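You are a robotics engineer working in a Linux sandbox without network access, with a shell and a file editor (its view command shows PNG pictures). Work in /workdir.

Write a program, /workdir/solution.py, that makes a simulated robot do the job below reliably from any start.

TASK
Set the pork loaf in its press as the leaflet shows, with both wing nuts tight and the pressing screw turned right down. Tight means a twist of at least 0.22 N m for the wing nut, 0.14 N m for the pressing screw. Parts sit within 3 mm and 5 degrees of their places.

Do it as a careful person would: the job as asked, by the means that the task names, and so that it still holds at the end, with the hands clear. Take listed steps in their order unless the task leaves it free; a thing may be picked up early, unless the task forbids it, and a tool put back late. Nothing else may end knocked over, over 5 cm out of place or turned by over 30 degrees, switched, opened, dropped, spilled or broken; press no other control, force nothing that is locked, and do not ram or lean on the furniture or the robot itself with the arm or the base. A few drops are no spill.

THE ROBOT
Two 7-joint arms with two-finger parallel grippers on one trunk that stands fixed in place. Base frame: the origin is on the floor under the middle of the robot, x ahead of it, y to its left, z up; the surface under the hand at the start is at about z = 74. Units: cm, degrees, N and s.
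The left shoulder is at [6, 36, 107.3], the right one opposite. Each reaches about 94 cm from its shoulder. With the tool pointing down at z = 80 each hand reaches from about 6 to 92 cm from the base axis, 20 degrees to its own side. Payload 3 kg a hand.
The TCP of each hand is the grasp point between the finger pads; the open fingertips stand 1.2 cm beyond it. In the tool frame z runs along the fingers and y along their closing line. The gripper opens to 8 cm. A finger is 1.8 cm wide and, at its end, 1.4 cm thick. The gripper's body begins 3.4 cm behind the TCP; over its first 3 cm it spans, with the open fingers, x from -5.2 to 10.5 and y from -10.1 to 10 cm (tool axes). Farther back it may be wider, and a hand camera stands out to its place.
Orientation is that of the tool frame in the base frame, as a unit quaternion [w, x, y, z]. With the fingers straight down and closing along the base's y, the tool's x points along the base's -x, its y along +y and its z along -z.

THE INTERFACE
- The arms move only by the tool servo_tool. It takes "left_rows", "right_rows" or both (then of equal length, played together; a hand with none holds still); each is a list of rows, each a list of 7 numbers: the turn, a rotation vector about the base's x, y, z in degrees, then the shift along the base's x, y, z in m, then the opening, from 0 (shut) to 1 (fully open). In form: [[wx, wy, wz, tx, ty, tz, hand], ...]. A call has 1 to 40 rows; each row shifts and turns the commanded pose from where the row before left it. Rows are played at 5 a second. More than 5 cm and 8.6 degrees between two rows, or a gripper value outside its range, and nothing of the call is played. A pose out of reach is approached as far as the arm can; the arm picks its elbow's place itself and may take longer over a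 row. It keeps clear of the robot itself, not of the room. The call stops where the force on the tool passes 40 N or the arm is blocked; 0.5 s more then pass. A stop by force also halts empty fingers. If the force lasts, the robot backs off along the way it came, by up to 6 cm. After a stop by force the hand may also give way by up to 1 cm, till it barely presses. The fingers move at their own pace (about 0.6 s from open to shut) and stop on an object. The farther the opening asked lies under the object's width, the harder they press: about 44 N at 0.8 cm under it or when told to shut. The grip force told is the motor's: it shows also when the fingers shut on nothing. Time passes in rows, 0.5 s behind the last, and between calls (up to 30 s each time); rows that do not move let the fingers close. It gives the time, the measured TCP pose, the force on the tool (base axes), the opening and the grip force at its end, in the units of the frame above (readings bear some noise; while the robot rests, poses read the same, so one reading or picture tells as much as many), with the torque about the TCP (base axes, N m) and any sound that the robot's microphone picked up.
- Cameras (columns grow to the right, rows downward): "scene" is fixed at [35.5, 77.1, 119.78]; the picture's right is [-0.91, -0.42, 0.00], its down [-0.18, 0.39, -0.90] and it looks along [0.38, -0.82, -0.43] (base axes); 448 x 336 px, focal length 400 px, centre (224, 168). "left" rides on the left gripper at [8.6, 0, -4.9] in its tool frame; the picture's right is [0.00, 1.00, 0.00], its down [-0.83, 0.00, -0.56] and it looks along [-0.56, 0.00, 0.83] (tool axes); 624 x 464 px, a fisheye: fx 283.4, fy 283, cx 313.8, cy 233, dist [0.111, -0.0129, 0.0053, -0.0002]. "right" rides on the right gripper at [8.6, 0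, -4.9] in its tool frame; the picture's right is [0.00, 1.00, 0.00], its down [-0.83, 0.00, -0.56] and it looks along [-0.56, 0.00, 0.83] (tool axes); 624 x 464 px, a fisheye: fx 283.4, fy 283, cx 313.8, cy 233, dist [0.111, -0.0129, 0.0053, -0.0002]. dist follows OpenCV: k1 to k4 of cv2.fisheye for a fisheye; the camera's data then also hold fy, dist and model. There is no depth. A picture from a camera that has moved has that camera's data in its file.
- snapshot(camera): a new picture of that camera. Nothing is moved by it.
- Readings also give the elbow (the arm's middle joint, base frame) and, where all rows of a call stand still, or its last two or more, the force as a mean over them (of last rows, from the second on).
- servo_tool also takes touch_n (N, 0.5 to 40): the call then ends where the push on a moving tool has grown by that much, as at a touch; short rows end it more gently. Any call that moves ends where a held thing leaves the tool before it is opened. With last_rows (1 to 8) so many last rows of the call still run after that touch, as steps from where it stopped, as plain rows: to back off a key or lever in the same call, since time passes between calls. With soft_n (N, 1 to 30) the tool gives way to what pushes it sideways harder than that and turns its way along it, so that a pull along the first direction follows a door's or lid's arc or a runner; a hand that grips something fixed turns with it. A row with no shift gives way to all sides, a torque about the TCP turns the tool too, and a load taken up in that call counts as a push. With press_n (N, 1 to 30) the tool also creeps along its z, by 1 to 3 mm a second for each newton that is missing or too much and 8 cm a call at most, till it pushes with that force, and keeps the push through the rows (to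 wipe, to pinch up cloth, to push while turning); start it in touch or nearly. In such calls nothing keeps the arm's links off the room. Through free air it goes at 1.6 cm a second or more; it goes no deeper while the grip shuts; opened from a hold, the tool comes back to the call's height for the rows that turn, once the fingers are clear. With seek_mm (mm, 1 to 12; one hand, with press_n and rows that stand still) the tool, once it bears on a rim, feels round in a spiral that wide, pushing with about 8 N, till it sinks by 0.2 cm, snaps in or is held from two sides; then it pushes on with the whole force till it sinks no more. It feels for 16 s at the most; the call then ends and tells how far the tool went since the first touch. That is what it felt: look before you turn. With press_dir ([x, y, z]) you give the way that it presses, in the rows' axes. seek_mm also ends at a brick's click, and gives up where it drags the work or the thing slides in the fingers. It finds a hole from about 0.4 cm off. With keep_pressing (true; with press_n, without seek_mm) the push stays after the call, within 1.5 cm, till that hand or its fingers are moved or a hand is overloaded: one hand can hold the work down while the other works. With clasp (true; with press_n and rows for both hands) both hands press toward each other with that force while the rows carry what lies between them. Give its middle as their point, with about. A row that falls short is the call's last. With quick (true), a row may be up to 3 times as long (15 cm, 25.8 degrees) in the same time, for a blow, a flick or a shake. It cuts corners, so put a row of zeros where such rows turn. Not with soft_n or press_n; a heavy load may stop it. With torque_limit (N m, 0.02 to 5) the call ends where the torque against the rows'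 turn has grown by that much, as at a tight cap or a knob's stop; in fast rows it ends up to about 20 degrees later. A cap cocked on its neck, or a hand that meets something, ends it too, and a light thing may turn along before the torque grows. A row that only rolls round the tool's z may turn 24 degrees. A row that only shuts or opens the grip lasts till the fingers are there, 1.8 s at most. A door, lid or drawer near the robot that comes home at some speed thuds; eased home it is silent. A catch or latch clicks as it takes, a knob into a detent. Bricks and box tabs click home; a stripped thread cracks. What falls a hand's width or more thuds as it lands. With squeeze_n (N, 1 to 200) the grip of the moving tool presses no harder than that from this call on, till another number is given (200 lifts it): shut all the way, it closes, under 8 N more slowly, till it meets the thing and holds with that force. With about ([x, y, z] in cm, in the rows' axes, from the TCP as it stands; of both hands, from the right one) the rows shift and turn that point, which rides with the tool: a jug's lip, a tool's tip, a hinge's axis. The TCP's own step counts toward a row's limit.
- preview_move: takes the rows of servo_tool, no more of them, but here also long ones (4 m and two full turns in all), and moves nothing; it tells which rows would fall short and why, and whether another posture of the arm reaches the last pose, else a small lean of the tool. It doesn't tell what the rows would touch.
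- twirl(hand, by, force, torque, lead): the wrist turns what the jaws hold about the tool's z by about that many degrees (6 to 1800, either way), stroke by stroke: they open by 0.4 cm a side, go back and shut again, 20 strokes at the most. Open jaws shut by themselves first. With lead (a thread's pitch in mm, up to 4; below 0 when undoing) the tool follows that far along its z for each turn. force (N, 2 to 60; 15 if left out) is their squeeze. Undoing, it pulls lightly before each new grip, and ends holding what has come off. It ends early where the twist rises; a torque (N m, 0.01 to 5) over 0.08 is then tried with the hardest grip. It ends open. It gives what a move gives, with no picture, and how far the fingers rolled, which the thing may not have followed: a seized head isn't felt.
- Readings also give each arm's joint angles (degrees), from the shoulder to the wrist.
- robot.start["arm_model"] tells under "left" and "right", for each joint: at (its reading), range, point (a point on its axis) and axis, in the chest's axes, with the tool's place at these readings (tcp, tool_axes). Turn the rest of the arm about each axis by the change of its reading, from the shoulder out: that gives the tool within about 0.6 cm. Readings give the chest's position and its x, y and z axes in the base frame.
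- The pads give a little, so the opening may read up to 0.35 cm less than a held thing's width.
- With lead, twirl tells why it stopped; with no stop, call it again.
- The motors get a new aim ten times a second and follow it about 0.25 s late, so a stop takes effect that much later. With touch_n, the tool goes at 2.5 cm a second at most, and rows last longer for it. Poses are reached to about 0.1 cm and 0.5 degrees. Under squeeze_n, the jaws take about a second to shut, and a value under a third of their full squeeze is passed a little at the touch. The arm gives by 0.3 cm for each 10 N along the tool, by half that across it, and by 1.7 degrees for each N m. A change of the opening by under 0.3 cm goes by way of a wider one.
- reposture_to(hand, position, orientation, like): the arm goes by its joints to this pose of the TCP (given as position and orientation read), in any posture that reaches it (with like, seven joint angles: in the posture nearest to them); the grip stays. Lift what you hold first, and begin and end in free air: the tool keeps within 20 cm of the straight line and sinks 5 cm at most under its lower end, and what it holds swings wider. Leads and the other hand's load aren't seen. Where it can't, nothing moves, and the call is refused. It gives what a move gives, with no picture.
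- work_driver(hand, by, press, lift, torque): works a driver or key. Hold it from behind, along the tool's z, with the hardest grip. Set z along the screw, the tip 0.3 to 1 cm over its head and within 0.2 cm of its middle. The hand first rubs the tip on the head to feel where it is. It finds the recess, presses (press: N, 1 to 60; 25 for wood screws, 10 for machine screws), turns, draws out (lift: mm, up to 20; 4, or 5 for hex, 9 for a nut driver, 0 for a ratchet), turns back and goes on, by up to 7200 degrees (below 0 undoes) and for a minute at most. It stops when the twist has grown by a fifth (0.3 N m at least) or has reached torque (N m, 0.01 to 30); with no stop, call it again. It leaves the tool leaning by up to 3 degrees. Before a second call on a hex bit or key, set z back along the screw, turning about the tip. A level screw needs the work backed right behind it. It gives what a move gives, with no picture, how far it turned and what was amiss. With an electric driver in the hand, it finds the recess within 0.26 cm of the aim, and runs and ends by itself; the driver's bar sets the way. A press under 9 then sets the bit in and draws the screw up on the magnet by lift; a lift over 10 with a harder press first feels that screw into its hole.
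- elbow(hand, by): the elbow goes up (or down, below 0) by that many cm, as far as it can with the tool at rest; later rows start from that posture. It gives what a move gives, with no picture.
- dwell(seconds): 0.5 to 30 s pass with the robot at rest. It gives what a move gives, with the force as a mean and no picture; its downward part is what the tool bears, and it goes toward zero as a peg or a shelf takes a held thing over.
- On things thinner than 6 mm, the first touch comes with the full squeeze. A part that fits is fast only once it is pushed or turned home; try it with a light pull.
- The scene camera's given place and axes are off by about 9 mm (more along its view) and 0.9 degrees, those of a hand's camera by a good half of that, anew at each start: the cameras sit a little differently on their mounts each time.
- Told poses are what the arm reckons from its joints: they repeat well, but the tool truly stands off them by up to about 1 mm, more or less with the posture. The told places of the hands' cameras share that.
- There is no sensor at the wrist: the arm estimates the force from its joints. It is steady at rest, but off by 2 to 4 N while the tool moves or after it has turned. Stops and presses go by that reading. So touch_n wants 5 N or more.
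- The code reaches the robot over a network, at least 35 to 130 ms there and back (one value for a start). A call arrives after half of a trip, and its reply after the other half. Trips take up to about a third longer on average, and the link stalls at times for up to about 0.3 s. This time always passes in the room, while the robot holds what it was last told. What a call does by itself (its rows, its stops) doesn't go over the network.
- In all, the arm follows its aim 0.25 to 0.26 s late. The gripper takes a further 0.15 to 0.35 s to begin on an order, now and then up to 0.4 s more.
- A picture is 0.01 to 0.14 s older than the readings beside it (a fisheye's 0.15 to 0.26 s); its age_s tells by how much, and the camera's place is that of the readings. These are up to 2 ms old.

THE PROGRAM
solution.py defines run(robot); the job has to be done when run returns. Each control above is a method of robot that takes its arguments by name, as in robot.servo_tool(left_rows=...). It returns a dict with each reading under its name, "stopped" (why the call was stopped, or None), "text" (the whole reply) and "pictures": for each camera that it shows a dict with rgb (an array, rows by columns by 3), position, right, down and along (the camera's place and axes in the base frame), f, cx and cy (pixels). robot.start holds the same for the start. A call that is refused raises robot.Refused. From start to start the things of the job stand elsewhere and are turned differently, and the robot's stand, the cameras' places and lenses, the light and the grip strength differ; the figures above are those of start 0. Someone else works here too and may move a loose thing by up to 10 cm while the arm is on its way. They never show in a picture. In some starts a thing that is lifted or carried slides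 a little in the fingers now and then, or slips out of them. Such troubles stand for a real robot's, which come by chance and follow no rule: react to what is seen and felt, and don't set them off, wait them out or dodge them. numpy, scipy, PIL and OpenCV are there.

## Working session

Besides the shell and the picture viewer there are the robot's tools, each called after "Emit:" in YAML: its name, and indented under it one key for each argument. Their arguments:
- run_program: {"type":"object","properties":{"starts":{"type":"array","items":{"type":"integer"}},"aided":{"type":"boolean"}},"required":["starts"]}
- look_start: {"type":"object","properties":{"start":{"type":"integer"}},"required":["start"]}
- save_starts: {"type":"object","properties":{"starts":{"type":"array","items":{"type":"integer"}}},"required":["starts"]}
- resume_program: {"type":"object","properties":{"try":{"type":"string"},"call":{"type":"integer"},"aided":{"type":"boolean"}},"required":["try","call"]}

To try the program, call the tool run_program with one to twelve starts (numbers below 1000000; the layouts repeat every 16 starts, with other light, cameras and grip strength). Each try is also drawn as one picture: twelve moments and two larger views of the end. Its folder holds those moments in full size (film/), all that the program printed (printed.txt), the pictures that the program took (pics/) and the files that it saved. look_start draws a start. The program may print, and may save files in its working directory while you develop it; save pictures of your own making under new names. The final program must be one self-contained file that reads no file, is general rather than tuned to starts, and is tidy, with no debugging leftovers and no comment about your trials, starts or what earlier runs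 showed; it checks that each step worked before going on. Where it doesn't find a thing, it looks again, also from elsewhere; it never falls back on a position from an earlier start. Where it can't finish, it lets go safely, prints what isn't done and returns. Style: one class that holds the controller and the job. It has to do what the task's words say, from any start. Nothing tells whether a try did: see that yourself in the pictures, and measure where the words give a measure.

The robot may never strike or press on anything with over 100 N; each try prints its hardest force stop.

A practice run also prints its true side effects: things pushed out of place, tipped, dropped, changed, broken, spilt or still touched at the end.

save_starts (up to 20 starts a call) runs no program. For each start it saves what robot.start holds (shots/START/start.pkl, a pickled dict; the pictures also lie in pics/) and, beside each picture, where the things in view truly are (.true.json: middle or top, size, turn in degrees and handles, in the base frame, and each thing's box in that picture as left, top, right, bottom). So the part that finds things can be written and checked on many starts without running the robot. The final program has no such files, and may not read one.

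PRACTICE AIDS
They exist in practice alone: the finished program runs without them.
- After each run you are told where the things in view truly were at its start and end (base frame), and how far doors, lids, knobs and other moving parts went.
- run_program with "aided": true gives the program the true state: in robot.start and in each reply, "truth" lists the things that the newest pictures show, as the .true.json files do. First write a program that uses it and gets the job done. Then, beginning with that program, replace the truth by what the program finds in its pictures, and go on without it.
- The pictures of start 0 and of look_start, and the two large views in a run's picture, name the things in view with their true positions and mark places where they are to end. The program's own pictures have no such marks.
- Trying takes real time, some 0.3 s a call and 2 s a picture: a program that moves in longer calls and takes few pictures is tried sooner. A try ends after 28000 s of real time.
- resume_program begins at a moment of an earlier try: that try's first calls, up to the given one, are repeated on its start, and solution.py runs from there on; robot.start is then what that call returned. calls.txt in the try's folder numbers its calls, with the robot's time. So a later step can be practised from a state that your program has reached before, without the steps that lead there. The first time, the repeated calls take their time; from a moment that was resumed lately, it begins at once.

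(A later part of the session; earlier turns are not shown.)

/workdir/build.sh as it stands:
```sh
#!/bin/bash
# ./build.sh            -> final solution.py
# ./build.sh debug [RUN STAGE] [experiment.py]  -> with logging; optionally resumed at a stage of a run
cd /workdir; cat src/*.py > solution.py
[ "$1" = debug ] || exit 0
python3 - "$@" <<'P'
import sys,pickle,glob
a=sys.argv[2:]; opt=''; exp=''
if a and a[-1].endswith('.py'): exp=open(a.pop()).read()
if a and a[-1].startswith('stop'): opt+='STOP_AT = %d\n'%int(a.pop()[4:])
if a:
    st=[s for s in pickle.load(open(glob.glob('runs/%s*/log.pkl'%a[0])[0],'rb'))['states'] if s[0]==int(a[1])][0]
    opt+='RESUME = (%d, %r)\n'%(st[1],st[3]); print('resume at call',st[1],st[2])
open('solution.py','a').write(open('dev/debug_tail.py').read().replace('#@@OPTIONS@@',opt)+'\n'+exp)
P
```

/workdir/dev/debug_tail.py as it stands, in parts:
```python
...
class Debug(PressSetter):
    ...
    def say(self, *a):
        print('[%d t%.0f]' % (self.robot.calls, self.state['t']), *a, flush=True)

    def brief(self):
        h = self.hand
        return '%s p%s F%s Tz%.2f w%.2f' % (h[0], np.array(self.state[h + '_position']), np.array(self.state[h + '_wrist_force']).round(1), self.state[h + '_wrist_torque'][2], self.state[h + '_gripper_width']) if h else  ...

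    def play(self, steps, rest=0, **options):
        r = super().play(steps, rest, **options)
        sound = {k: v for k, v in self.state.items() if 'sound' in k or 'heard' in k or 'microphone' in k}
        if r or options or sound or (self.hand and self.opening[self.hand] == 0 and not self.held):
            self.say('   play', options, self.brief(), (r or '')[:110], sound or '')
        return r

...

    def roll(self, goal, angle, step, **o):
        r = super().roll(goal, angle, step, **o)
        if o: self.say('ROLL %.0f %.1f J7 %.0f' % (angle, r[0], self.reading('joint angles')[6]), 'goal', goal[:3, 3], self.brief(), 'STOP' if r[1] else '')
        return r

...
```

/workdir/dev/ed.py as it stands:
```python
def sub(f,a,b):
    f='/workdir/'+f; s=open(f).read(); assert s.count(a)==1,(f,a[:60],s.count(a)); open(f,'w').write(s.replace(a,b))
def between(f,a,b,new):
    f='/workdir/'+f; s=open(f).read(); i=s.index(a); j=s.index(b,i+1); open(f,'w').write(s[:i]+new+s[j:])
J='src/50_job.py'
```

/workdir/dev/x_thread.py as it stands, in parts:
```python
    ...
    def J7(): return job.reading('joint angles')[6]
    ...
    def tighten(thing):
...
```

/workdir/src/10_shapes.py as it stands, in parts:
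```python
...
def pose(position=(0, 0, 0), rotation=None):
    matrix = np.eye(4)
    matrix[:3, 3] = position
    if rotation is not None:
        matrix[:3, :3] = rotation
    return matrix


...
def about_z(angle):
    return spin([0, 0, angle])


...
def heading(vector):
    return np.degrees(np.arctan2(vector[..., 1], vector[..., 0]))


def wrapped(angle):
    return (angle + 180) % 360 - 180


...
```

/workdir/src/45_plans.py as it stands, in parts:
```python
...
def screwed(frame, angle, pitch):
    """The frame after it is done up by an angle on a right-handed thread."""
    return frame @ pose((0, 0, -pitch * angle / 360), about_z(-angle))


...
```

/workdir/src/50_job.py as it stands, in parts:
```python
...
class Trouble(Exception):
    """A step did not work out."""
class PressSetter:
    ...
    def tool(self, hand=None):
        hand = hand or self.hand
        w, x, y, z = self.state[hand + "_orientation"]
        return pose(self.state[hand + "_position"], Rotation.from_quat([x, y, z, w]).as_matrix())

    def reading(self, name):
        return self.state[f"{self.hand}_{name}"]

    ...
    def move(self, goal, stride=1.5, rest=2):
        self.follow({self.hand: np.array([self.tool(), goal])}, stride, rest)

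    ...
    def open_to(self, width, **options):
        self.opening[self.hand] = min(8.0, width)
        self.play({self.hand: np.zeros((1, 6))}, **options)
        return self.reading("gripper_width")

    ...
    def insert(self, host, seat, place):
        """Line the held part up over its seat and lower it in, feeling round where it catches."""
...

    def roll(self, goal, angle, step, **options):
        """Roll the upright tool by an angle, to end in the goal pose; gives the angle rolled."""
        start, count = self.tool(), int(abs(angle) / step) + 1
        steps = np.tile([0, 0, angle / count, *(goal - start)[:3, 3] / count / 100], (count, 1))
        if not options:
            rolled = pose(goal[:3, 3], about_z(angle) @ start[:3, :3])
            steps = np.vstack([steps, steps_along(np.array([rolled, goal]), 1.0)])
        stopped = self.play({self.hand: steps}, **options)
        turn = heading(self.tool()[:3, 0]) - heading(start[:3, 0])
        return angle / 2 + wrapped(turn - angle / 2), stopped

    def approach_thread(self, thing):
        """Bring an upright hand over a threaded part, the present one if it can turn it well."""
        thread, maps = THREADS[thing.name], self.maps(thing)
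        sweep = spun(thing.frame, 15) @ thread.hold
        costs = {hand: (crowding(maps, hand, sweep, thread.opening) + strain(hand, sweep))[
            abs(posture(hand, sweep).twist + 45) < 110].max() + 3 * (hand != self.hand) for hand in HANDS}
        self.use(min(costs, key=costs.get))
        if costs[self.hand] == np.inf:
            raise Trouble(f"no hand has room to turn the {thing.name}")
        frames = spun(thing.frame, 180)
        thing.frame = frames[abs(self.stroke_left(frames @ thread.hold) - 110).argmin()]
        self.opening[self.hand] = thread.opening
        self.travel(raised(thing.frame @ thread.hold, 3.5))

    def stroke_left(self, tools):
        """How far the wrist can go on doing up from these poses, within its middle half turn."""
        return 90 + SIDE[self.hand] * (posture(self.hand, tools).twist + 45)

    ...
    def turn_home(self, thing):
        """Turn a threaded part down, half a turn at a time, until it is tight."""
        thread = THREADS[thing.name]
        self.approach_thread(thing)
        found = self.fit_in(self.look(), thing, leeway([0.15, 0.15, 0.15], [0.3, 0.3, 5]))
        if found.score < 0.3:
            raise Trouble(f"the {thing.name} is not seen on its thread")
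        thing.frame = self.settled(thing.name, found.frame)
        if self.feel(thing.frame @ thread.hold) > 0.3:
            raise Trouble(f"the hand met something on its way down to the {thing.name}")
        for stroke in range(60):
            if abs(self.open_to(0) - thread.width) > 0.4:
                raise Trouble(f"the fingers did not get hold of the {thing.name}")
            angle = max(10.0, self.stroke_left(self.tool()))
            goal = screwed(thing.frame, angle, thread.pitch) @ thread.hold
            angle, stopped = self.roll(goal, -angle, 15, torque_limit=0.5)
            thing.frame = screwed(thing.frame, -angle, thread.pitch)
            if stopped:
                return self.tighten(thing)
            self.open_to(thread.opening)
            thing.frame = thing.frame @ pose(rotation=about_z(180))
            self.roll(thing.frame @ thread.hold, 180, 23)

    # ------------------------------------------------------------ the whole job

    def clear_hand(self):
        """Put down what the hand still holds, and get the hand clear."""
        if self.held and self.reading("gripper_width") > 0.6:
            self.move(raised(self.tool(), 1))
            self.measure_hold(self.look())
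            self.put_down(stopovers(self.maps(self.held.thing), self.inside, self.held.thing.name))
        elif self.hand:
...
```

```bash
cd /workdir && head -44 runs/015_start3/printed.txt | cut -c1-170
```

```text
start    [ 0.    0.02 -0.01] yaw -22.1 lean [-0.16 -0.2 ] J [   4.   20.   21.  108.   -9.   53. -129.] F [-1.2 -2.4 -0.4] Tz -0.11 
A fwd    [ 0.    0.01 -0.02] yaw 157.3 lean [-0.16 -0.2 ] J [ 25.  19.  -2. 108.   1.  53.  45.] F [ 2.5 -0.4  1.9] Tz -0.29 
A back   [ 0.   -0.03 -0.01] yaw -21.8 lean [0.02 0.11] J [   4.   20.   20.  108.   -9.   53. -130.] F [-0.3 -3.1 -0.4] Tz -0.19 
A fwd    [ 0.   -0.05  0.04] yaw 157.4 lean [0.13 0.09] J [ 25.  19.  -3. 108.   1.  53.  44.] F [1.7 1.3 1. ] Tz -0.39 
A back   [-0.03  0.   -0.03] yaw -22.1 lean [-0.07 -0.34] J [   5.   20.   20.  108.   -8.   53. -130.] F [-1.5 -2.9 -1.2] Tz -0.04 
A fwd    [-0.03 -0.02  0.  ] yaw 157.3 lean [ 0.22 -0.05] J [ 25.  19.  -3. 108.   2.  53.  44.] F [3.2 0.3 0.7] Tz -0.30 
A back   [-0.01 -0.05  0.01] yaw -22.1 lean [ 0. -0.] J [   5.   20.   19.  108.   -8.   53. -130.] F [-1.1 -1.6 -1.7] Tz -0.28 
A fwd    [ 0.   -0.01  0.01] yaw 157.3 lean [-0.2   0.16] J [ 26.  20.  -4. 108.   1.  53.  44.] F [ 2.9 -1.   1.4] Tz -0.26 
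A back   [-0.03  0.01  0.  ] yaw -22.3 lean [-0.16 -0.2 ] J [   3.   20.   21.  108.   -9.   53. -129.] F [-0.4 -1.7 -1.2] Tz -0.05 
[134 t285]    play {} r p[ 63.83 -11.99  97.06] F[-0.6 -1.6 -1.3] Tz-0.19 w0.00  
B shut   [-0.03  0.   -0.01] yaw -22.4 lean [-0.16 -0.2 ] J [   3.   20.   21.  108.   -9.   53. -129.] F [-0.6 -1.6 -1.3] Tz -0.19 
B fwd    [-0.04 -0.01  0.04] yaw 157.4 lean [-0.09  0.13] J [ 26.  19.  -4. 108.   2.  53.  44.] F [0.5 1.4 2.8] Tz -0.16 
B open   [-0.01 -0.03 -0.01] yaw 157.4 lean [ 0.09 -0.13] J [ 26.  19.  -4. 108.   2.  53.  44.] F [0.2 1.6 2.6] Tz -0.15 
B back   [-0.02 -0.02  0.  ] yaw -22.3 lean [-0.13 -0.09] J [   3.   20.   21.  108.   -9.   53. -129.] F [ 0.3 -1.2  1.9] Tz 0.06 
[138 t293]    play {} r p[ 63.84 -11.98  97.09] F[ 0.6 -0.9  2.5] Tz0.11 w0.00  
B shut   [-0.02  0.01  0.02] yaw -22.3 lean [-0.02 -0.11] J [   3.   20.   21.  108.   -9.   53. -129.] F [ 0.6 -0.9  2.5] Tz 0.11 
B fwd    [-0.01  0.   -0.02] yaw 157.4 lean [-0.07  0.25] J [ 27.  20.  -4. 108.   2.  53.  44.] F [2.  1.9 2. ] Tz -0.25 
B open   [-0.01 -0.03 -0.01] yaw 157.4 lean [-0.07  0.25] J [ 27.  20.  -4. 108.   2.  53.  44.] F [2.1 2.1 1.7] Tz -0.30 
B back   [ 0.01 -0.02  0.01] yaw -21.9 lean [-0.13 -0.09] J [   4.   20.   20.  108.   -9.   53. -130.] F [ 0.4  0.5 -2.3] Tz -0.06 
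[142 t300]    play {} r p[ 63.87 -12.02  97.08] F[ 0.   0.6 -1.6] Tz-0.11 w0.00  
B shut   [ 0.01 -0.03  0.01] yaw -22.3 lean [-0.13 -0.09] J [   4.   20.   20.  108.   -9.   53. -129.] F [ 0.   0.6 -1.6] Tz -0.11 
B fwd    [ 0.   -0.04  0.02] yaw 157.2 lean [-0.07  0.25] J [ 25.  20.  -2. 108.   1.  53.  45.] F [0.6 1.7 2.9] Tz -0.10 
B open   [ 0.01 -0.02  0.04] yaw 157.3 lean [-0.07  0.25] J [ 25.  19.  -2. 108.   1.  53.  44.] F [1.  1.9 3.7] Tz -0.12 
B back   [ 0.02 -0.03  0.04] yaw -21.8 lean [-0.25 -0.07] J [   4.   20.   20.  108.   -9.   53. -130.] F [-1.4 -0.4  0.1] Tz 0.05 
[146 t308]    play {} r p[ 63.88 -12.03  97.1 ] F[-0.9 -0.1  0.1] Tz0.08 w0.00  
B shut   [ 0.02 -0.04  0.03] yaw -22.5 lean [0.13 0.09] J [   4.   20.   20.  108.   -8.   53. -130.] F [-0.9 -0.1  0.1] Tz 0.08 
B fwd    [-0.01 -0.02  0.04] yaw 157.3 lean [0.25 0.07] J [ 25.  19.  -3. 108.   1.  53.  44.] F [2.5 1.  2.2] Tz -0.23 
B open   [-0.02 -0.01  0.01] yaw 157.4 lean [0.25 0.07] J [ 25.  19.  -3. 108.   1.  53.  44.] F [2.3 0.9 2. ] Tz -0.22 
B back   [-0.04 -0.01 -0.04] yaw -22.3 lean [0.02 0.11] J [   5.   20.   19.  108.   -8.   53. -130.] F [-0.7  0.1  1. ] Tz -0.07 
C x      [-0.01 -0.02 -0.02] yaw -22.5 lean [0.25 0.07] J [   5.   20.   19.  108.   -8.   53. -130.] F [ 0.1 -0.5  0.9] Tz 0.00 
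C x      [ 0.04 -0.02 -0.01] yaw -22.5 lean [0.16 0.2 ] J [   5.   20.   19.  108.   -8.   53. -130.] F [-0.2 -0.5  0.6] Tz -0.02 
C x      [ 0.13  0.02 -0.04] yaw -22.5 lean [0.16 0.2 ] J [   5.   21.   19.  107.   -8.   53. -130.] F [-0.2 -0.5  0.5] Tz -0.12 
C x      [ 0.13  0.02 -0.04] yaw -22.5 lean [0.16 0.2 ] J [   5.   21.   19.  107.   -8.   53. -130.] F [-0.3 -0.2  0.5] Tz -0.11 
C x      [ 0.16 -0.09 -0.03] yaw -22.5 lean [0.16 0.2 ] J [   5.   21.   19.  107.   -8.   53. -130.] F [ 0.  -0.4  0.7] Tz 0.00 
C x      [ 0.26 -0.05 -0.02] yaw -22.5 lean [0.16 0.2 ] J [   5.   21.   19.  107.   -8.   54. -130.] F [-0.2  0.2  0.2] Tz -0.03 
C x      [ 0.25 -0.05 -0.02] yaw -22.5 lean [0.16 0.2 ] J [   5.   21.   19.  107.   -8.   53. -130.] F [-0.1  0.2  0.1] Tz -0.02 
C x      [ 0.31 -0.03  0.  ] yaw -22.5 lean [0.25 0.07] J [   5.   21.   19.  107.   -8.   54. -130.] F [-0.2  0.   0. ] Tz -0.08 
D rest   [ 0.33 -0.03  0.01] yaw -22.5 lean [0.16 0.2 ] J [   5.   21.   19.  107.   -8.   54. -130.] F [0.6 0.2 0.2] Tz -0.06 
D rest   [ 0.33 -0.02  0.  ] yaw -22.5 lean [0.16 0.2 ] J [   5.   21.   19.  107.   -8.   54. -130.] F [0.6 0.1 0.1] Tz -0.08 
D rest   [ 0.33 -0.03  0.  ] yaw -22.5 lean [0.16 0.2 ] J [   5.   21.   19.  107.   -8.   54. -130.] F [0.6 0.2 0.4] Tz -0.07 
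E fwd    [0.34 0.03 0.  ] yaw 157.2 lean [0.02 0.11] J [ 26.  20.  -4. 107.   2.  53.  44.] F [2.7 2.2 1.8] Tz -0.24 
E back   [0.37 0.   0.03] yaw -22.3 lean [-0.11  0.02] J [   5.   21.   19.  107.   -8.   54. -130.] F [ 2.  -0.4  0.3] Tz -0.05 
E fwd    [ 0.29 -0.04 -0.03] yaw 157.2 lean [ 0.2  -0.16] J [ 26.  20.  -4. 107.   2.  53.  44.] F [ 2.4 -0.7  3. ] Tz -0.20 
E back   [ 0.34  0.   -0.01] yaw -22.1 lean [0.02 0.11] J [   5.   21.   19.  107.   -8.   54. -130.] F [1.1 1.3 0.2] Tz -0.03 
```

```bash
cd /workdir
python3 - <<'P'
import sys; sys.path.insert(0,'dev')
from ed import *
between(J,"    def roll(self, goal, angle, step, **options):","    def approach_thread",'''    def roll(self, angle, step, sink=0.0, **options):
        """Roll the upright tool by an angle; gives the angle rolled, and why it stopped short."""
        start, count = self.tool(), int(abs(angle) / step) + 1
        steps = np.tile([0, 0, angle / count, 0, 0, -sink / count / 100], (count, 1))
        stopped = self.play({self.hand: steps}, **options)
        turn = heading(self.tool()[:3, 0]) - heading(start[:3, 0])
        return angle / 2 + wrapped(turn - angle / 2), stopped

''')
between(J,"        for stroke in range(60):","    # ------------------------------------------------------------ the whole job",'''        for stroke in range(60):
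            if abs(self.open_to(0) - thread.width) > 0.4:
                raise Trouble(f"the fingers did not get hold of the {thing.name}")
            start, angle = self.tool(), max(10.0, self.stroke_left(self.tool()))
            angle, stopped = self.roll(-angle, 15, thread.pitch * angle / 360, torque_limit=0.5)
            thing.frame = screwed(thing.frame, -angle, thread.pitch)
            if stopped:
                return self.tighten(thing)
            if angle < -150:
                middle = (start[:2, 3] + self.tool()[:2, 3]) / 2
                thing.frame[:2, 3] += 0.6 * (middle - thing.frame[:2, 3])
            self.open_to(thread.opening)
            thing.frame = thing.frame @ pose(rotation=about_z(180))
            self.roll(180, 23)
            self.move(thing.frame @ thread.hold, rest=0)

''')
sub('dev/debug_tail.py',"""    def roll(self, goal, angle, step, **o):
        r = super().roll(goal, angle, step, **o)
        if o: self.say('ROLL %.0f %.1f J7 %.0f' % (angle, r[0], self.reading('joint angles')[6]), 'goal', goal[:3, 3], self.brief(), 'STOP' if r[1] else '')
""","""    def roll(self, angle, step, sink=0., **o):
        before = self.brief()
        r = super().roll(angle, step, sink, **o)
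        self.say('ROLL', before, '| %.0f %.1f J7 %.0f |' % (angle, r[0], self.reading('joint angles')[6]), self.brief(), 'STOP' if r[1] else '')
""")
P
grep -n "def screwed" -A8 src/45_plans.py; ./build.sh debug 010_start3 9 dev/x_thread.py
```

```text
30:def screwed(frame, angle, pitch):
31-    """The frame after it is done up by an angle on a right-handed thread."""
32-    return frame @ pose((0, 0, -pitch * angle / 360), about_z(-angle))
33-
34-
35-def twins(name, frame):
36-    """The poses in which a part looks the same as in this one."""
37-    frames = spun(frame, 10 if name in ("mould", "loaf", "plunger", "tube") else 180)
38-    if name in ("mould", "loaf", "tube", "bar"):
resume at call 123 install nut
```

Emit:
resume_program:
  try: "010_start3"
  call: 123

```text
start 3: the program ran to its end; ended at 754 s after 310 calls; force stops 0; side effects: none; picture: runs/016_start3/film.png
truly, at the start (base frame, cm): press foot middle [63.6, -1.2, 82.0], turned -87.0 degrees; steel mould middle [79.9, 26.3, 79.3], turned -35.0 degrees; wrapped pork loaf middle [82.8, 40.5, 78.7], turned -155.0 degrees; press plunger middle [62.4, 33.6, 76.3], turned -147.0 degrees; cross bar middle [55.4, -33.8, 75.1], turned 126.0 degrees; spacer tube middle [66.2, 17.9, 80.8], turned -86.0 degrees; spacer tube middle [78.2, 18.7, 80.8], turned -86.0 degrees; wing nut middle [69.6, -34.1, 75.9], turned -154.0 degrees; wing nut middle [68.0, -47.7, 75.9], turned -102.0 degrees; pressing screw middle [54.7, -19.8, 77.0], turned 168.0 degrees; bamboo board middle [70.4, -33.9, 75.7], turned -80.0 degrees; bamboo board middle [71.5, 28.8, 75.9], turned -86.0 degrees
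truly, at the end (base frame, cm): press foot middle [63.4, -1.3, 82.0], turned -86.0 degrees; steel mould middle [63.4, -1.2, 79.7], turned -20.0 degrees; press plunger middle [63.4, -1.3, 84.5], turned -145.0 degrees; cross bar middle [63.5, -1.3, 87.8], turned -86.0 degrees; spacer tube middle [63.0, 5.7, 81.2], turned -100.0 degrees; spacer tube middle [63.9, -8.3, 81.2], turned -99.0 degrees; wing nut middle [62.9, 5.7, 89.5], turned 152.0 degrees; wing nut middle [63.9, -8.3, 89.5], turned -38.0 degrees; pressing screw middle [63.5, -1.3, 89.0], turned -105.0 degrees; leaflet middle [97.9, -4.7, 87.3], turned -92.0 degrees; bamboo board middle [71.5, 28.8, 75.9], turned -86.0 degrees; bamboo board middle [70.4, -33.9, 75.7], turned -80.0 degrees
 r p[63.54 -1.34 91.56] F[0.3 0.9 0.8] Tz-0.09 w6.28 | 180 180.3 J7 -122 | r p[63.51 -1.29 91.53] F[-1.7  0.1 -2.1] Tz0.02 w6.28 
[414 t726]    play {} r p[63.49 -1.23 91.56] F[-1.5 -0.1 -2.1] Tz0.02 w1.60  
[415 t729]    play {'torque_limit': 0.5} r p[63.46 -1.26 91.47] F[1.4 2.4 2.8] Tz-0.18 w1.60  
[415 t729] ROLL r p[63.49 -1.23 91.56] F[-1.5 -0.1 -2.1] Tz0.02 w1.60 | -180 -180.5 J7 47 | r p[63.46 -1.26 91.47] F[1.4 2.4 2.8] Tz-0.18 w1.60 
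[417 t732] ROLL r p[63.46 -1.27 91.47] F[1.7 2.  2.2] Tz-0.10 w6.23 | 180 180.6 J7 -121 | r p[63.55 -1.21 91.43] F[-1.7  0.8  0.7] Tz-0.02 w6.23 
[419 t734]    play {} r p[63.47 -1.25 91.52] F[-1.8  1.6  0.8] Tz0.06 w1.60  
[420 t737]    play {'torque_limit': 0.5} r p[63.51 -1.23 91.46] F[6.2 3.3 3. ] Tz-0.20 w1.60  
[420 t737] ROLL r p[63.47 -1.25 91.52] F[-1.8  1.6  0.8] Tz0.06 w1.60 | -180 -180.2 J7 47 | r p[63.51 -1.23 91.46] F[6.2 3.3 3. ] Tz-0.20 w1.60 
[422 t741] ROLL r p[63.46 -1.3  91.44] F[3.  1.7 3.1] Tz-0.18 w6.26 | 180 180.5 J7 -121 | r p[63.44 -1.25 91.48] F[ 0.3 -0.5 -1.3] Tz0.00 w6.26 
[424 t743]    play {} r p[63.51 -1.24 91.35] F[-0.3  0.2 -1.6] Tz-0.03 w1.60  
[425 t745]    play {'torque_limit': 0.5} r p[63.48 -1.24 91.31] F[3.7 0.2 2.1] Tz0.48 w1.66 stopped in row 9 (right hand): the torque grew by the amount asked; the commanded pose is now the measured one 
[425 t745] ROLL r p[63.51 -1.24 91.35] F[-0.3  0.2 -1.6] Tz-0.03 w1.60 | -179 -100.5 J7 -28 | r p[63.48 -1.24 91.31] F[3.7 0.2 2.1] Tz0.48 w1.66 STOP
[426 t746]    play {} r p[63.48 -1.24 91.31] F[ 4.1 -0.2  1.6] Tz0.39 w1.64  
[426 t746] TURN 0 yaw -114.9->-115.0 J7 -27 r p[63.48 -1.24 91.31] F[ 4.1 -0.2  1.6] Tz0.39 w1.64 
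[427 t747]    play {} r p[63.48 -1.24 91.31] F[3.5 0.  1.6] Tz0.88 w1.67  
[427 t747] TURN -2 yaw -115.0->-116.1 J7 -26 r p[63.48 -1.24 91.31] F[3.5 0.  1.6] Tz0.88 w1.67 
[428 t748]    play {} r p[63.48 -1.23 91.31] F[3.9 0.4 1.3] Tz1.08 w1.73  
[428 t748] TURN -2 yaw -116.1->-117.7 J7 -25 r p[63.48 -1.23 91.31] F[3.9 0.4 1.3] Tz1.08 w1.73 
[429 t750]    play {} r p[63.48 -1.23 91.31] F[3.9 0.8 1.4] Tz1.07 w1.73  
[429 t750] TURN 0 yaw -117.7->-117.7 J7 -25 r p[63.48 -1.23 91.31] F[3.9 0.8 1.4] Tz1.07 w1.73 
[431 t753] TURN 0 yaw -119.9->-119.9 J7 -23 r p[63.51 -1.25 91.3 ] F[3.1 2.1 1.7] Tz-0.12 w6.34 
      fit#29 v14 screw 0.86 d[-0.04  0.01  0.1 ] r[-0.1 -0.1 14.5]
[433 t754] final [63.44 -1.23 85.9 ] reckoned [63.49 -1.24 85.81]
      fit#30 v14 foot 0.73 d[-0.11 -0.01  0.03] r[-0.2 -0.1 -1.1]
[433 t754] end, cpu 4
```

```bash
cd /workdir; grep -v "fit#\|   play\|| 180 " runs/016_start3/printed.txt | sed 's/ r p/ p/g; s/ROLL//' | cut -c1-175
```

```text
[123 t255]  pick nut right cost 0.0 lean 0 grip [0.   0.   1.85] 4.15 skew 0 final True
[129 t267]  picked p[ 68.11 -47.63  80.46] F[-1.4 -0.2 -0.7] Tz-0.08 w4.05
[131 t272]    aim [63.9  -7.92 88.96] hold [0.1  0.13 1.89] part [-0.17 -0.41  3.89] lean 1.0
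[133 t274]    aim [63.94 -7.95 88.95] hold [0.14 0.12 1.86] part [-0.05 -0.    1.77] lean 0.8
[139 t286] installed [63.84 -8.23 89.17]
[144 t294]  p[63.94 -8.25 91.08] F[-0.6 -1.9  0.2] Tz0.05 w4.05 | -92 -92.8 J7 45 | p[63.89 -8.17 91.05] F[3.8 4.1 1.7] Tz-0.05 w4.05 
[149 t303]  p[63.92 -8.18 91.08] F[-0.3 -1.5  0.3] Tz-0.01 w4.05 | -179 -179.3 J7 45 | p[63.95 -8.2  91.01] F[4.  1.  5.4] Tz-0.15 w4.05 
[154 t312]  p[63.87 -8.15 91.02] F[ 0.7  0.  -0.5] Tz0.01 w4.05 | -180 -179.8 J7 45 | p[64.04 -8.22 90.94] F[5.7 0.5 3.1] Tz-0.13 w4.05 
[159 t321]  p[63.94 -8.19 90.97] F[ 2.  -2.5  0.3] Tz0.04 w4.05 | -180 -180.0 J7 44 | p[63.99 -8.18 90.9 ] F[ 3.6 -0.6  1.7] Tz-0.19 w4.05 
[164 t330]  p[64.01 -8.2  90.9 ] F[-0.1  0.1  0.4] Tz0.07 w4.05 | -180 -179.9 J7 45 | p[63.91 -8.17 90.81] F[1.2 3.4 3.6] Tz-0.21 w4.05 
[169 t339]  p[63.95 -8.18 90.86] F[-0.3 -0.9 -0.7] Tz0.00 w4.07 | -180 -180.6 J7 44 | p[64.01 -8.21 90.79] F[1.8 2.2 2.1] Tz-0.28 w4.05 
[174 t349]  p[63.96 -8.19 90.82] F[0.4 1.4 0.2] Tz-0.13 w4.07 | -179 -179.7 J7 45 | p[63.99 -8.2  90.75] F[1.6 0.8 5.7] Tz-0.04 w4.07 
[179 t358]  p[64.05 -8.25 90.74] F[ 0.3 -1.4  0.9] Tz0.17 w4.07 | -180 -180.6 J7 46 | p[63.87 -8.18 90.68] F[-3.   3.7  0.1] Tz-0.17 w4.07 
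[184 t367]  p[64.   -8.23 90.67] F[ 0.2  0.8 -1.9] Tz-0.04 w4.07 | -179 -179.1 J7 45 | p[63.92 -8.21 90.58] F[-1.1 -0.7  7.9] Tz-0.20 w4.05 
[189 t376]  p[63.95 -8.23 90.51] F[ 1.6 -3.   0.7] Tz-0.08 w4.05 | -181 -180.7 J7 46 | p[63.97 -8.23 90.46] F[2.5 0.3 3.4] Tz-0.13 w4.05 
[194 t386]  p[63.95 -8.22 90.58] F[-2.4 -0.7  0.9] Tz-0.01 w4.07 | -180 -180.0 J7 45 | p[63.96 -8.22 90.49] F[2.9 4.1 5.7] Tz-0.09 w4.07 
[199 t394]  p[64.   -8.24 90.47] F[1.9 0.3 0.1] Tz0.03 w4.05 | -180 -179.9 J7 45 | p[63.87 -8.21 90.39] F[-0.3 -3.8  5.2] Tz-0.26 w4.05 
[204 t403]  p[64.04 -8.25 90.32] F[ 2.5 -4.2 -1.1] Tz0.02 w4.05 | -180 -130.3 J7 -0 | p[64.02 -8.2  90.31] F[1.  2.1 2.8] Tz-0.50 w4.01 STOP
[205 t404] TURN 0 yaw -150.1->-149.9 J7 -1 p[64.02 -8.2  90.31] F[0.9 1.7 2.5] Tz-0.45 w4.01 
[206 t405] TURN -2 yaw -149.9->-150.9 J7 0 p[64.03 -8.2  90.31] F[1.3 1.1 2.7] Tz0.17 w4.00 
[207 t406] TURN -2 yaw -150.9->-152.8 J7 2 p[64.03 -8.2  90.31] F[2.4 0.7 3.1] Tz-0.04 w4.00 
[208 t407] TURN -2 yaw -152.8->-155.0 J7 4 p[64.04 -8.2  90.3 ] F[1.1 0.8 3.3] Tz0.17 w3.96 
[209 t408] TURN -2 yaw -155.0->-157.0 J7 6 p[64.04 -8.21 90.3 ] F[1.1 0.5 3.2] Tz-0.02 w3.92 
[210 t409] TURN -2 yaw -157.0->-159.2 J7 8 p[64.04 -8.21 90.3 ] F[0.2 1.1 2.9] Tz-0.08 w3.91 
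[211 t410] TURN -2 yaw -159.2->-161.5 J7 10 p[64.04 -8.21 90.3 ] F[0.6 0.9 3.1] Tz-0.12 w3.85 
[212 t411] TURN -2 yaw -161.5->-163.4 J7 12 p[64.05 -8.21 90.3 ] F[0.5 0.3 3.7] Tz-0.32 w3.80 
[213 t413] TURN -2 yaw -163.4->-166.0 J7 14 p[64.27 -8.56 90.35] F[ 7.  -3.1  3.3] Tz-0.24 w2.47 
[214 t414] TURN -2 yaw -166.0->-167.5 J7 16 p[64.05 -8.31 90.29] F[ 2.8 -2.6  3.8] Tz-0.22 w1.57 
[215 t414] TURN -2 yaw -167.5->-169.2 J7 17 p[64.05 -8.32 90.29] F[ 3.3 -2.4  3.4] Tz-0.02 w1.57 
[216 t416] TURN -2 yaw -169.2->-171.3 J7 19 p[64.05 -8.33 90.29] F[ 2.4 -3.2  3.1] Tz0.01 w1.57 
[217 t416] TURN -2 yaw -171.3->-173.3 J7 21 p[64.06 -8.33 90.29] F[ 2.5 -3.   3.4] Tz-0.02 w1.57 
[218 t417] TURN -2 yaw -173.3->-175.2 J7 23 p[64.06 -8.34 90.28] F[ 2.8 -2.9  3.1] Tz-0.03 w1.57 
[219 t418] TURN -2 yaw -175.2->-177.3 J7 25 p[64.06 -8.35 90.28] F[ 3.4 -5.4  3.7] Tz-0.08 w1.57 
[220 t419] TURN -2 yaw -177.3->-179.1 J7 26 p[64.06 -8.36 90.28] F[ 3.  -4.7  3.9] Tz-0.09 w1.57 
[221 t420] TURN -2 yaw -179.1->178.9 J7 28 p[64.05 -8.38 90.28] F[ 2.9 -5.   4.3] Tz0.00 w1.57 
[222 t421] TURN -2 yaw 178.9->176.8 J7 30 p[64.05 -8.39 90.28] F[ 3.4 -4.5  4.1] Tz0.01 w1.57 
[223 t422] TURN -2 yaw 176.8->174.8 J7 32 p[64.04 -8.4  90.28] F[ 3.  -3.6  4.1] Tz-0.06 w1.57 
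[224 t423] TURN -2 yaw 174.8->172.9 J7 34 p[64.05 -8.4  90.28] F[-0.3 -4.1  5.4] Tz-0.10 w1.57 
[225 t424] TURN -2 yaw 172.9->170.9 J7 36 p[64.05 -8.42 90.28] F[-0.4 -3.9  5.3] Tz0.00 w1.57 
[226 t425] TURN -2 yaw 170.9->169.0 J7 38 p[64.06 -8.42 90.28] F[-0.6 -4.5  5.3] Tz0.07 w1.57 
[227 t426] TURN -2 yaw 169.0->166.9 J7 40 p[64.06 -8.43 90.29] F[ 0.  -5.   5.6] Tz0.06 w1.57 
[228 t427] TURN -2 yaw 166.9->165.1 J7 41 p[64.06 -8.44 90.28] F[ 0.9 -4.4  5. ] Tz0.13 w1.57 
[229 t428] TURN -2 yaw 165.1->162.9 J7 43 p[64.06 -8.45 90.28] F[ 0.6 -5.2  5.5] Tz0.04 w1.58 
[230 t429] TURN -2 yaw 162.9->160.8 J7 45 p[64.07 -8.46 90.28] F[-0.6 -5.6  6.7] Tz0.10 w1.58 
[231 t431] TURN 0 yaw 160.8->160.7 J7 46 p[64.07 -8.46 90.28] F[ 1.7 -4.   4.1] Tz-0.01 w1.58 
[233 t434] TURN 0 yaw 160.7->160.7 J7 46 p[64.07 -8.46 90.28] F[1.8 1.7 4.2] Tz-0.19 w5.27 
[235 t435] final [63.86 -8.39 88.38] reckoned [63.94 -8.22 88.4 ]
[235 t435]  pick nut right cost 0.5 lean 0 grip [0.   0.   1.85] 4.15 skew 0 final True
[241 t447]  picked p[ 69.49 -34.24  80.52] F[ 0.1  1.3 -2.2] Tz0.13 w4.05
[243 t452]    aim [63.18  5.84 88.96] hold [-0.03  0.03  1.85] part [ 0.16 -0.26  3.96] lean 1.7
[245 t453]    aim [63.12  5.69 89.05] hold [-0.04  0.04  1.87] part [0.   0.17 1.62] lean 0.3
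[249 t460] installed [63.12  5.64 89.17]
[254 t467]  p[63.2   5.6  91.13] F[2.1 0.9 1.1] Tz-0.01 w4.05 | -89 -89.4 J7 46 | p[63.13  5.66 91.08] F[1.  4.6 2.1] Tz-0.20 w4.05 
[259 t476]  p[63.16  5.65 91.07] F[-1.1  4.1 -0.1] Tz0.07 w4.05 | -180 -180.1 J7 47 | p[63.16  5.64 91.01] F[0.9 3.9 2.3] Tz-0.30 w4.05 
[264 t485]  p[63.08  5.68 91.  ] F[ 1.4 -2.4 -0.4] Tz-0.06 w4.05 | -180 -179.7 J7 46 | p[63.18  5.66 90.92] F[2.1 4.9 5.4] Tz-0.33 w4.05 
[269 t494]  p[63.16  5.65 90.99] F[-1.9  2.8  1. ] Tz-0.05 w4.07 | -180 -180.5 J7 47 | p[63.07  5.65 90.93] F[ 3.6 -0.9  1. ] Tz-0.26 w4.07 
[274 t503]  p[63.11  5.65 90.95] F[ 1.4 -1.8 -1.8] Tz0.03 w4.07 | -179 -179.5 J7 46 | p[63.13  5.66 90.88] F[0.6 0.7 3.9] Tz-0.30 w4.07 
[279 t512]  p[63.09  5.65 90.83] F[-1.4  2.1  0.5] Tz-0.06 w4.05 | -180 -179.8 J7 46 | p[63.13  5.66 90.75] F[1.2 0.1 5.2] Tz-0.28 w4.05 
[284 t521]  p[63.11  5.67 90.7 ] F[ 0.3 -0.9 -0.2] Tz0.03 w4.05 | -180 -180.1 J7 46 | p[63.1   5.68 90.62] F[1.6 1.  2.2] Tz-0.06 w4.05 
[289 t530]  p[63.07  5.67 90.73] F[0.2 0.4 1.5] Tz-0.01 w4.07 | -180 -180.2 J7 46 | p[63.12  5.66 90.67] F[ 1.7 -0.9  1.3] Tz-0.16 w4.07 
[294 t538]  p[63.12  5.69 90.58] F[-0.4  0.9 -1.3] Tz-0.02 w4.05 | -180 -179.8 J7 46 | p[63.07  5.66 90.5 ] F[-0.6 -2.8  3.3] Tz-0.19 w4.05 
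[299 t547]  p[63.1   5.67 90.51] F[ 0.3 -4.5  2.2] Tz0.05 w4.05 | -180 -180.0 J7 46 | p[63.09  5.68 90.46] F[ 0.2 -4.8  2.3] Tz-0.34 w4.05 
[304 t556]  p[63.12  5.69 90.48] F[-1.5  1.  -1.9] Tz-0.06 w4.05 | -180 -180.1 J7 46 | p[63.08  5.68 90.4 ] F[ 0.1 -0.6  2.4] Tz-0.09 w4.05 
[309 t565]  p[63.13  5.66 90.41] F[ 2.5 -0.8 -0.5] Tz0.04 w4.05 | -180 -179.9 J7 46 | p[63.03  5.67 90.36] F[-3.4 -0.3  2.4] Tz-0.18 w4.05 
[314 t574]  p[63.08  5.69 90.32] F[-2.5 -2.   1.3] Tz-0.05 w4.05 | -180 -129.1 J7 -1 | p[63.08  5.7  90.3 ] F[1.9 1.8 0.9] Tz-0.35 w4.01 STOP
[315 t575] TURN 0 yaw -138.1->-137.9 J7 -1 p[63.08  5.7  90.3 ] F[1.7 1.6 1.1] Tz-0.23 w4.01 
[316 t576] TURN -2 yaw -137.9->-138.9 J7 -0 p[63.08  5.7  90.3 ] F[2.8 0.8 1. ] Tz0.26 w4.01 
[317 t577] TURN -2 yaw -138.9->-141.2 J7 2 p[63.09  5.71 90.29] F[3.2 1.3 1.7] Tz0.08 w4.00 
[318 t578] TURN -2 yaw -141.2->-143.3 J7 4 p[63.09  5.7  90.29] F[2.9 0.9 2.8] Tz0.06 w3.98 
[319 t579] TURN -2 yaw -143.3->-145.3 J7 6 p[63.09  5.7  90.29] F[3.1 1.7 2.4] Tz-0.08 w3.96 
[320 t580] TURN -2 yaw -145.3->-147.5 J7 8 p[63.09  5.7  90.29] F[3.3 0.9 2.4] Tz0.05 w3.92 
[321 t581] TURN -2 yaw -147.5->-149.6 J7 10 p[63.09  5.7  90.28] F[3.6 1.2 2.7] Tz-0.04 w3.89 
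[322 t582] TURN -2 yaw -149.6->-151.5 J7 11 p[63.1   5.7  90.28] F[3.4 1.  2.7] Tz-0.03 w3.85 
[323 t583] TURN -2 yaw -151.5->-153.9 J7 13 p[63.1   5.7  90.28] F[3.5 1.9 2.4] Tz-0.22 w3.80 
[324 t584] TURN -2 yaw -153.9->-155.6 J7 15 p[63.1   5.7  90.28] F[3.1 2.1 2.1] Tz-0.29 w3.74 
[325 t586] TURN -2 yaw -155.6->-157.7 J7 17 p[63.04  5.8  90.32] F[2.9 5.5 1.5] Tz-0.13 w1.57 
[326 t586] TURN -2 yaw -157.7->-159.4 J7 19 p[63.04  5.79 90.32] F[2.7 5.  1.2] Tz-0.03 w1.57 
[327 t587] TURN -2 yaw -159.4->-161.6 J7 21 p[63.05  5.79 90.32] F[2.5 5.5 1.2] Tz-0.02 w1.57 
[328 t588] TURN -2 yaw -161.6->-163.4 J7 22 p[63.05  5.78 90.32] F[2.2 5.9 1.3] Tz-0.13 w1.57 
[329 t589] TURN -2 yaw -163.4->-165.6 J7 24 p[63.05  5.78 90.32] F[2.6 6.3 1.9] Tz-0.06 w1.57 
[330 t590] TURN -2 yaw -165.6->-167.6 J7 26 p[63.05  5.77 90.32] F[2.9 6.6 1.9] Tz-0.05 w1.57 
[331 t591] TURN -2 yaw -167.6->-169.4 J7 28 p[63.05  5.77 90.32] F[2.4 7.  2.6] Tz-0.04 w1.57 
[332 t592] TURN -2 yaw -169.4->-171.3 J7 30 p[63.04  5.76 90.32] F[2.3 6.8 2.1] Tz0.00 w1.57 
[333 t593] TURN -2 yaw -171.3->-173.2 J7 31 p[63.04  5.76 90.32] F[2.7 6.9 2.2] Tz0.00 w1.57 
[334 t594] TURN -2 yaw -173.2->-175.2 J7 33 p[63.04  5.75 90.32] F[3.  6.8 2.5] Tz-0.07 w1.57 
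[335 t595] TURN -2 yaw -175.2->-177.4 J7 35 p[63.03  5.75 90.32] F[2.2 6.4 2. ] Tz-0.03 w1.57 
[336 t596] TURN -2 yaw -177.4->-179.2 J7 37 p[63.03  5.74 90.33] F[1.9 6.4 1.4] Tz0.00 w1.57 
[337 t597] TURN -2 yaw -179.2->178.6 J7 39 p[63.03  5.74 90.33] F[3.2 6.8 2. ] Tz0.13 w1.57 
[338 t598] TURN -2 yaw 178.6->176.7 J7 41 p[63.02  5.74 90.33] F[2.1 5.9 1.6] Tz0.08 w1.57 
[339 t599] TURN -2 yaw 176.7->174.8 J7 42 p[63.02  5.73 90.33] F[4.5 8.4 1.4] Tz0.08 w1.57 
[340 t600] TURN -2 yaw 174.8->173.1 J7 44 p[63.03  5.73 90.33] F[3.2 7.  1.9] Tz0.16 w1.57 
[341 t601] TURN 0 yaw 173.1->172.8 J7 44 p[63.03  5.73 90.33] F[4.3 8.  0.9] Tz-0.04 w1.57 
[343 t604] TURN 0 yaw 172.3->172.3 J7 45 p[63.07  5.64 90.31] F[5.  3.9 1.1] Tz-0.15 w5.27 
[345 t606] final [63.05  5.73 88.31] reckoned [63.09  5.67 88.4 ]
[345 t606]  pick screw right cost 0.1 lean 0 grip [0.  0.  5.2] 1.4 skew 0 final True
[351 t616]  picked p[ 54.79 -19.81  83.09] F[ 0.8 -1.2 -2.5] Tz0.00 w1.64
[353 t619]    aim [63.43 -1.25 87.74] hold [-0.03  0.12  5.17] part [ 0.02 -0.23  3.6 ] lean 1.1
[355 t621]    aim [63.41 -1.25 87.74] hold [-0.14  0.01  5.22] part [0.06 0.06 1.44] lean 1.0
[360 t632] installed [63.44 -1.06 86.74]
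[365 t639]  p[63.5  -1.2  92.46] F[ 0.6 -1.5  2.9] Tz0.02 w1.33 | -89 -88.9 J7 45 | p[63.52 -1.22 92.42] F[ 1.4 -4.5  4.6] Tz-0.17 w1.31 
[370 t648]  p[63.49 -1.24 92.32] F[-1.5 -4.4 -0.8] Tz0.03 w1.60 | -179 -179.9 J7 45 | p[63.52 -1.23 92.22] F[4.4 1.  5.4] Tz-0.12 w1.60 
[375 t657]  p[63.4  -1.21 92.16] F[ 0.1 -2.8  1.8] Tz-0.13 w1.60 | -179 -179.3 J7 45 | p[63.57 -1.24 92.08] F[ 6.   3.  -0.3] Tz-0.03 w1.60 
[380 t667]  p[63.5  -1.21 92.11] F[-0.1  1.9 -2. ] Tz0.14 w1.60 | -181 -181.0 J7 46 | p[63.46 -1.24 92.03] F[3.  1.1 4.8] Tz-0.33 w1.60 
[385 t676]  p[63.54 -1.24 92.21] F[-0.2 -1.1  3.2] Tz-0.01 w1.33 | -180 -180.1 J7 46 | p[63.44 -1.25 92.15] F[-1.2 -0.8  8.6] Tz-0.19 w1.31 
[390 t685]  p[63.48 -1.26 92.  ] F[-0.9  0.2 -1. ] Tz0.00 w1.60 | -180 -180.0 J7 46 | p[63.48 -1.23 91.92] F[2.6 2.3 2.9] Tz-0.11 w1.60 
[395 t694]  p[63.46 -1.22 91.83] F[0.1 0.4 1. ] Tz0.00 w1.60 | -179 -179.3 J7 46 | p[63.51 -1.26 91.76] F[ 0.2 -1.8  1.6] Tz-0.27 w1.60 
[400 t703]  p[63.53 -1.23 91.85] F[ 0.  -3.3 -0.3] Tz-0.03 w1.60 | -180 -180.6 J7 47 | p[63.45 -1.26 91.78] F[-1.4  0.4  3.2] Tz-0.10 w1.60 
[405 t711]  p[63.52 -1.25 91.74] F[-0.2  1.4  0. ] Tz0.07 w1.60 | -179 -179.3 J7 46 | p[63.45 -1.25 91.68] F[ 1.9 -0.9  2.8] Tz-0.31 w1.60 
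[410 t720]  p[63.48 -1.25 91.63] F[3.5 0.5 2. ] Tz-0.10 w1.60 | -180 -179.8 J7 46 | p[63.49 -1.23 91.58] F[0.3 4.6 0. ] Tz-0.10 w1.60 
[415 t729]  p[63.49 -1.23 91.56] F[-1.5 -0.1 -2.1] Tz0.02 w1.60 | -180 -180.5 J7 47 | p[63.46 -1.26 91.47] F[1.4 2.4 2.8] Tz-0.18 w1.60 
[420 t737]  p[63.47 -1.25 91.52] F[-1.8  1.6  0.8] Tz0.06 w1.60 | -180 -180.2 J7 47 | p[63.51 -1.23 91.46] F[6.2 3.3 3. ] Tz-0.20 w1.60 
[425 t745]  p[63.51 -1.24 91.35] F[-0.3  0.2 -1.6] Tz-0.03 w1.60 | -179 -100.5 J7 -28 | p[63.48 -1.24 91.31] F[3.7 0.2 2.1] Tz0.48 w1.66 STOP
[426 t746] TURN 0 yaw -114.9->-115.0 J7 -27 p[63.48 -1.24 91.31] F[ 4.1 -0.2  1.6] Tz0.39 w1.64 
[427 t747] TURN -2 yaw -115.0->-116.1 J7 -26 p[63.48 -1.24 91.31] F[3.5 0.  1.6] Tz0.88 w1.67 
[428 t748] TURN -2 yaw -116.1->-117.7 J7 -25 p[63.48 -1.23 91.31] F[3.9 0.4 1.3] Tz1.08 w1.73 
[429 t750] TURN 0 yaw -117.7->-117.7 J7 -25 p[63.48 -1.23 91.31] F[3.9 0.8 1.4] Tz1.07 w1.73 
[431 t753] TURN 0 yaw -119.9->-119.9 J7 -23 p[63.51 -1.25 91.3 ] F[3.1 2.1 1.7] Tz-0.12 w6.34 
[433 t754] final [63.44 -1.23 85.9 ] reckoned [63.49 -1.24 85.81]
[433 t754] end, cpu 4
```

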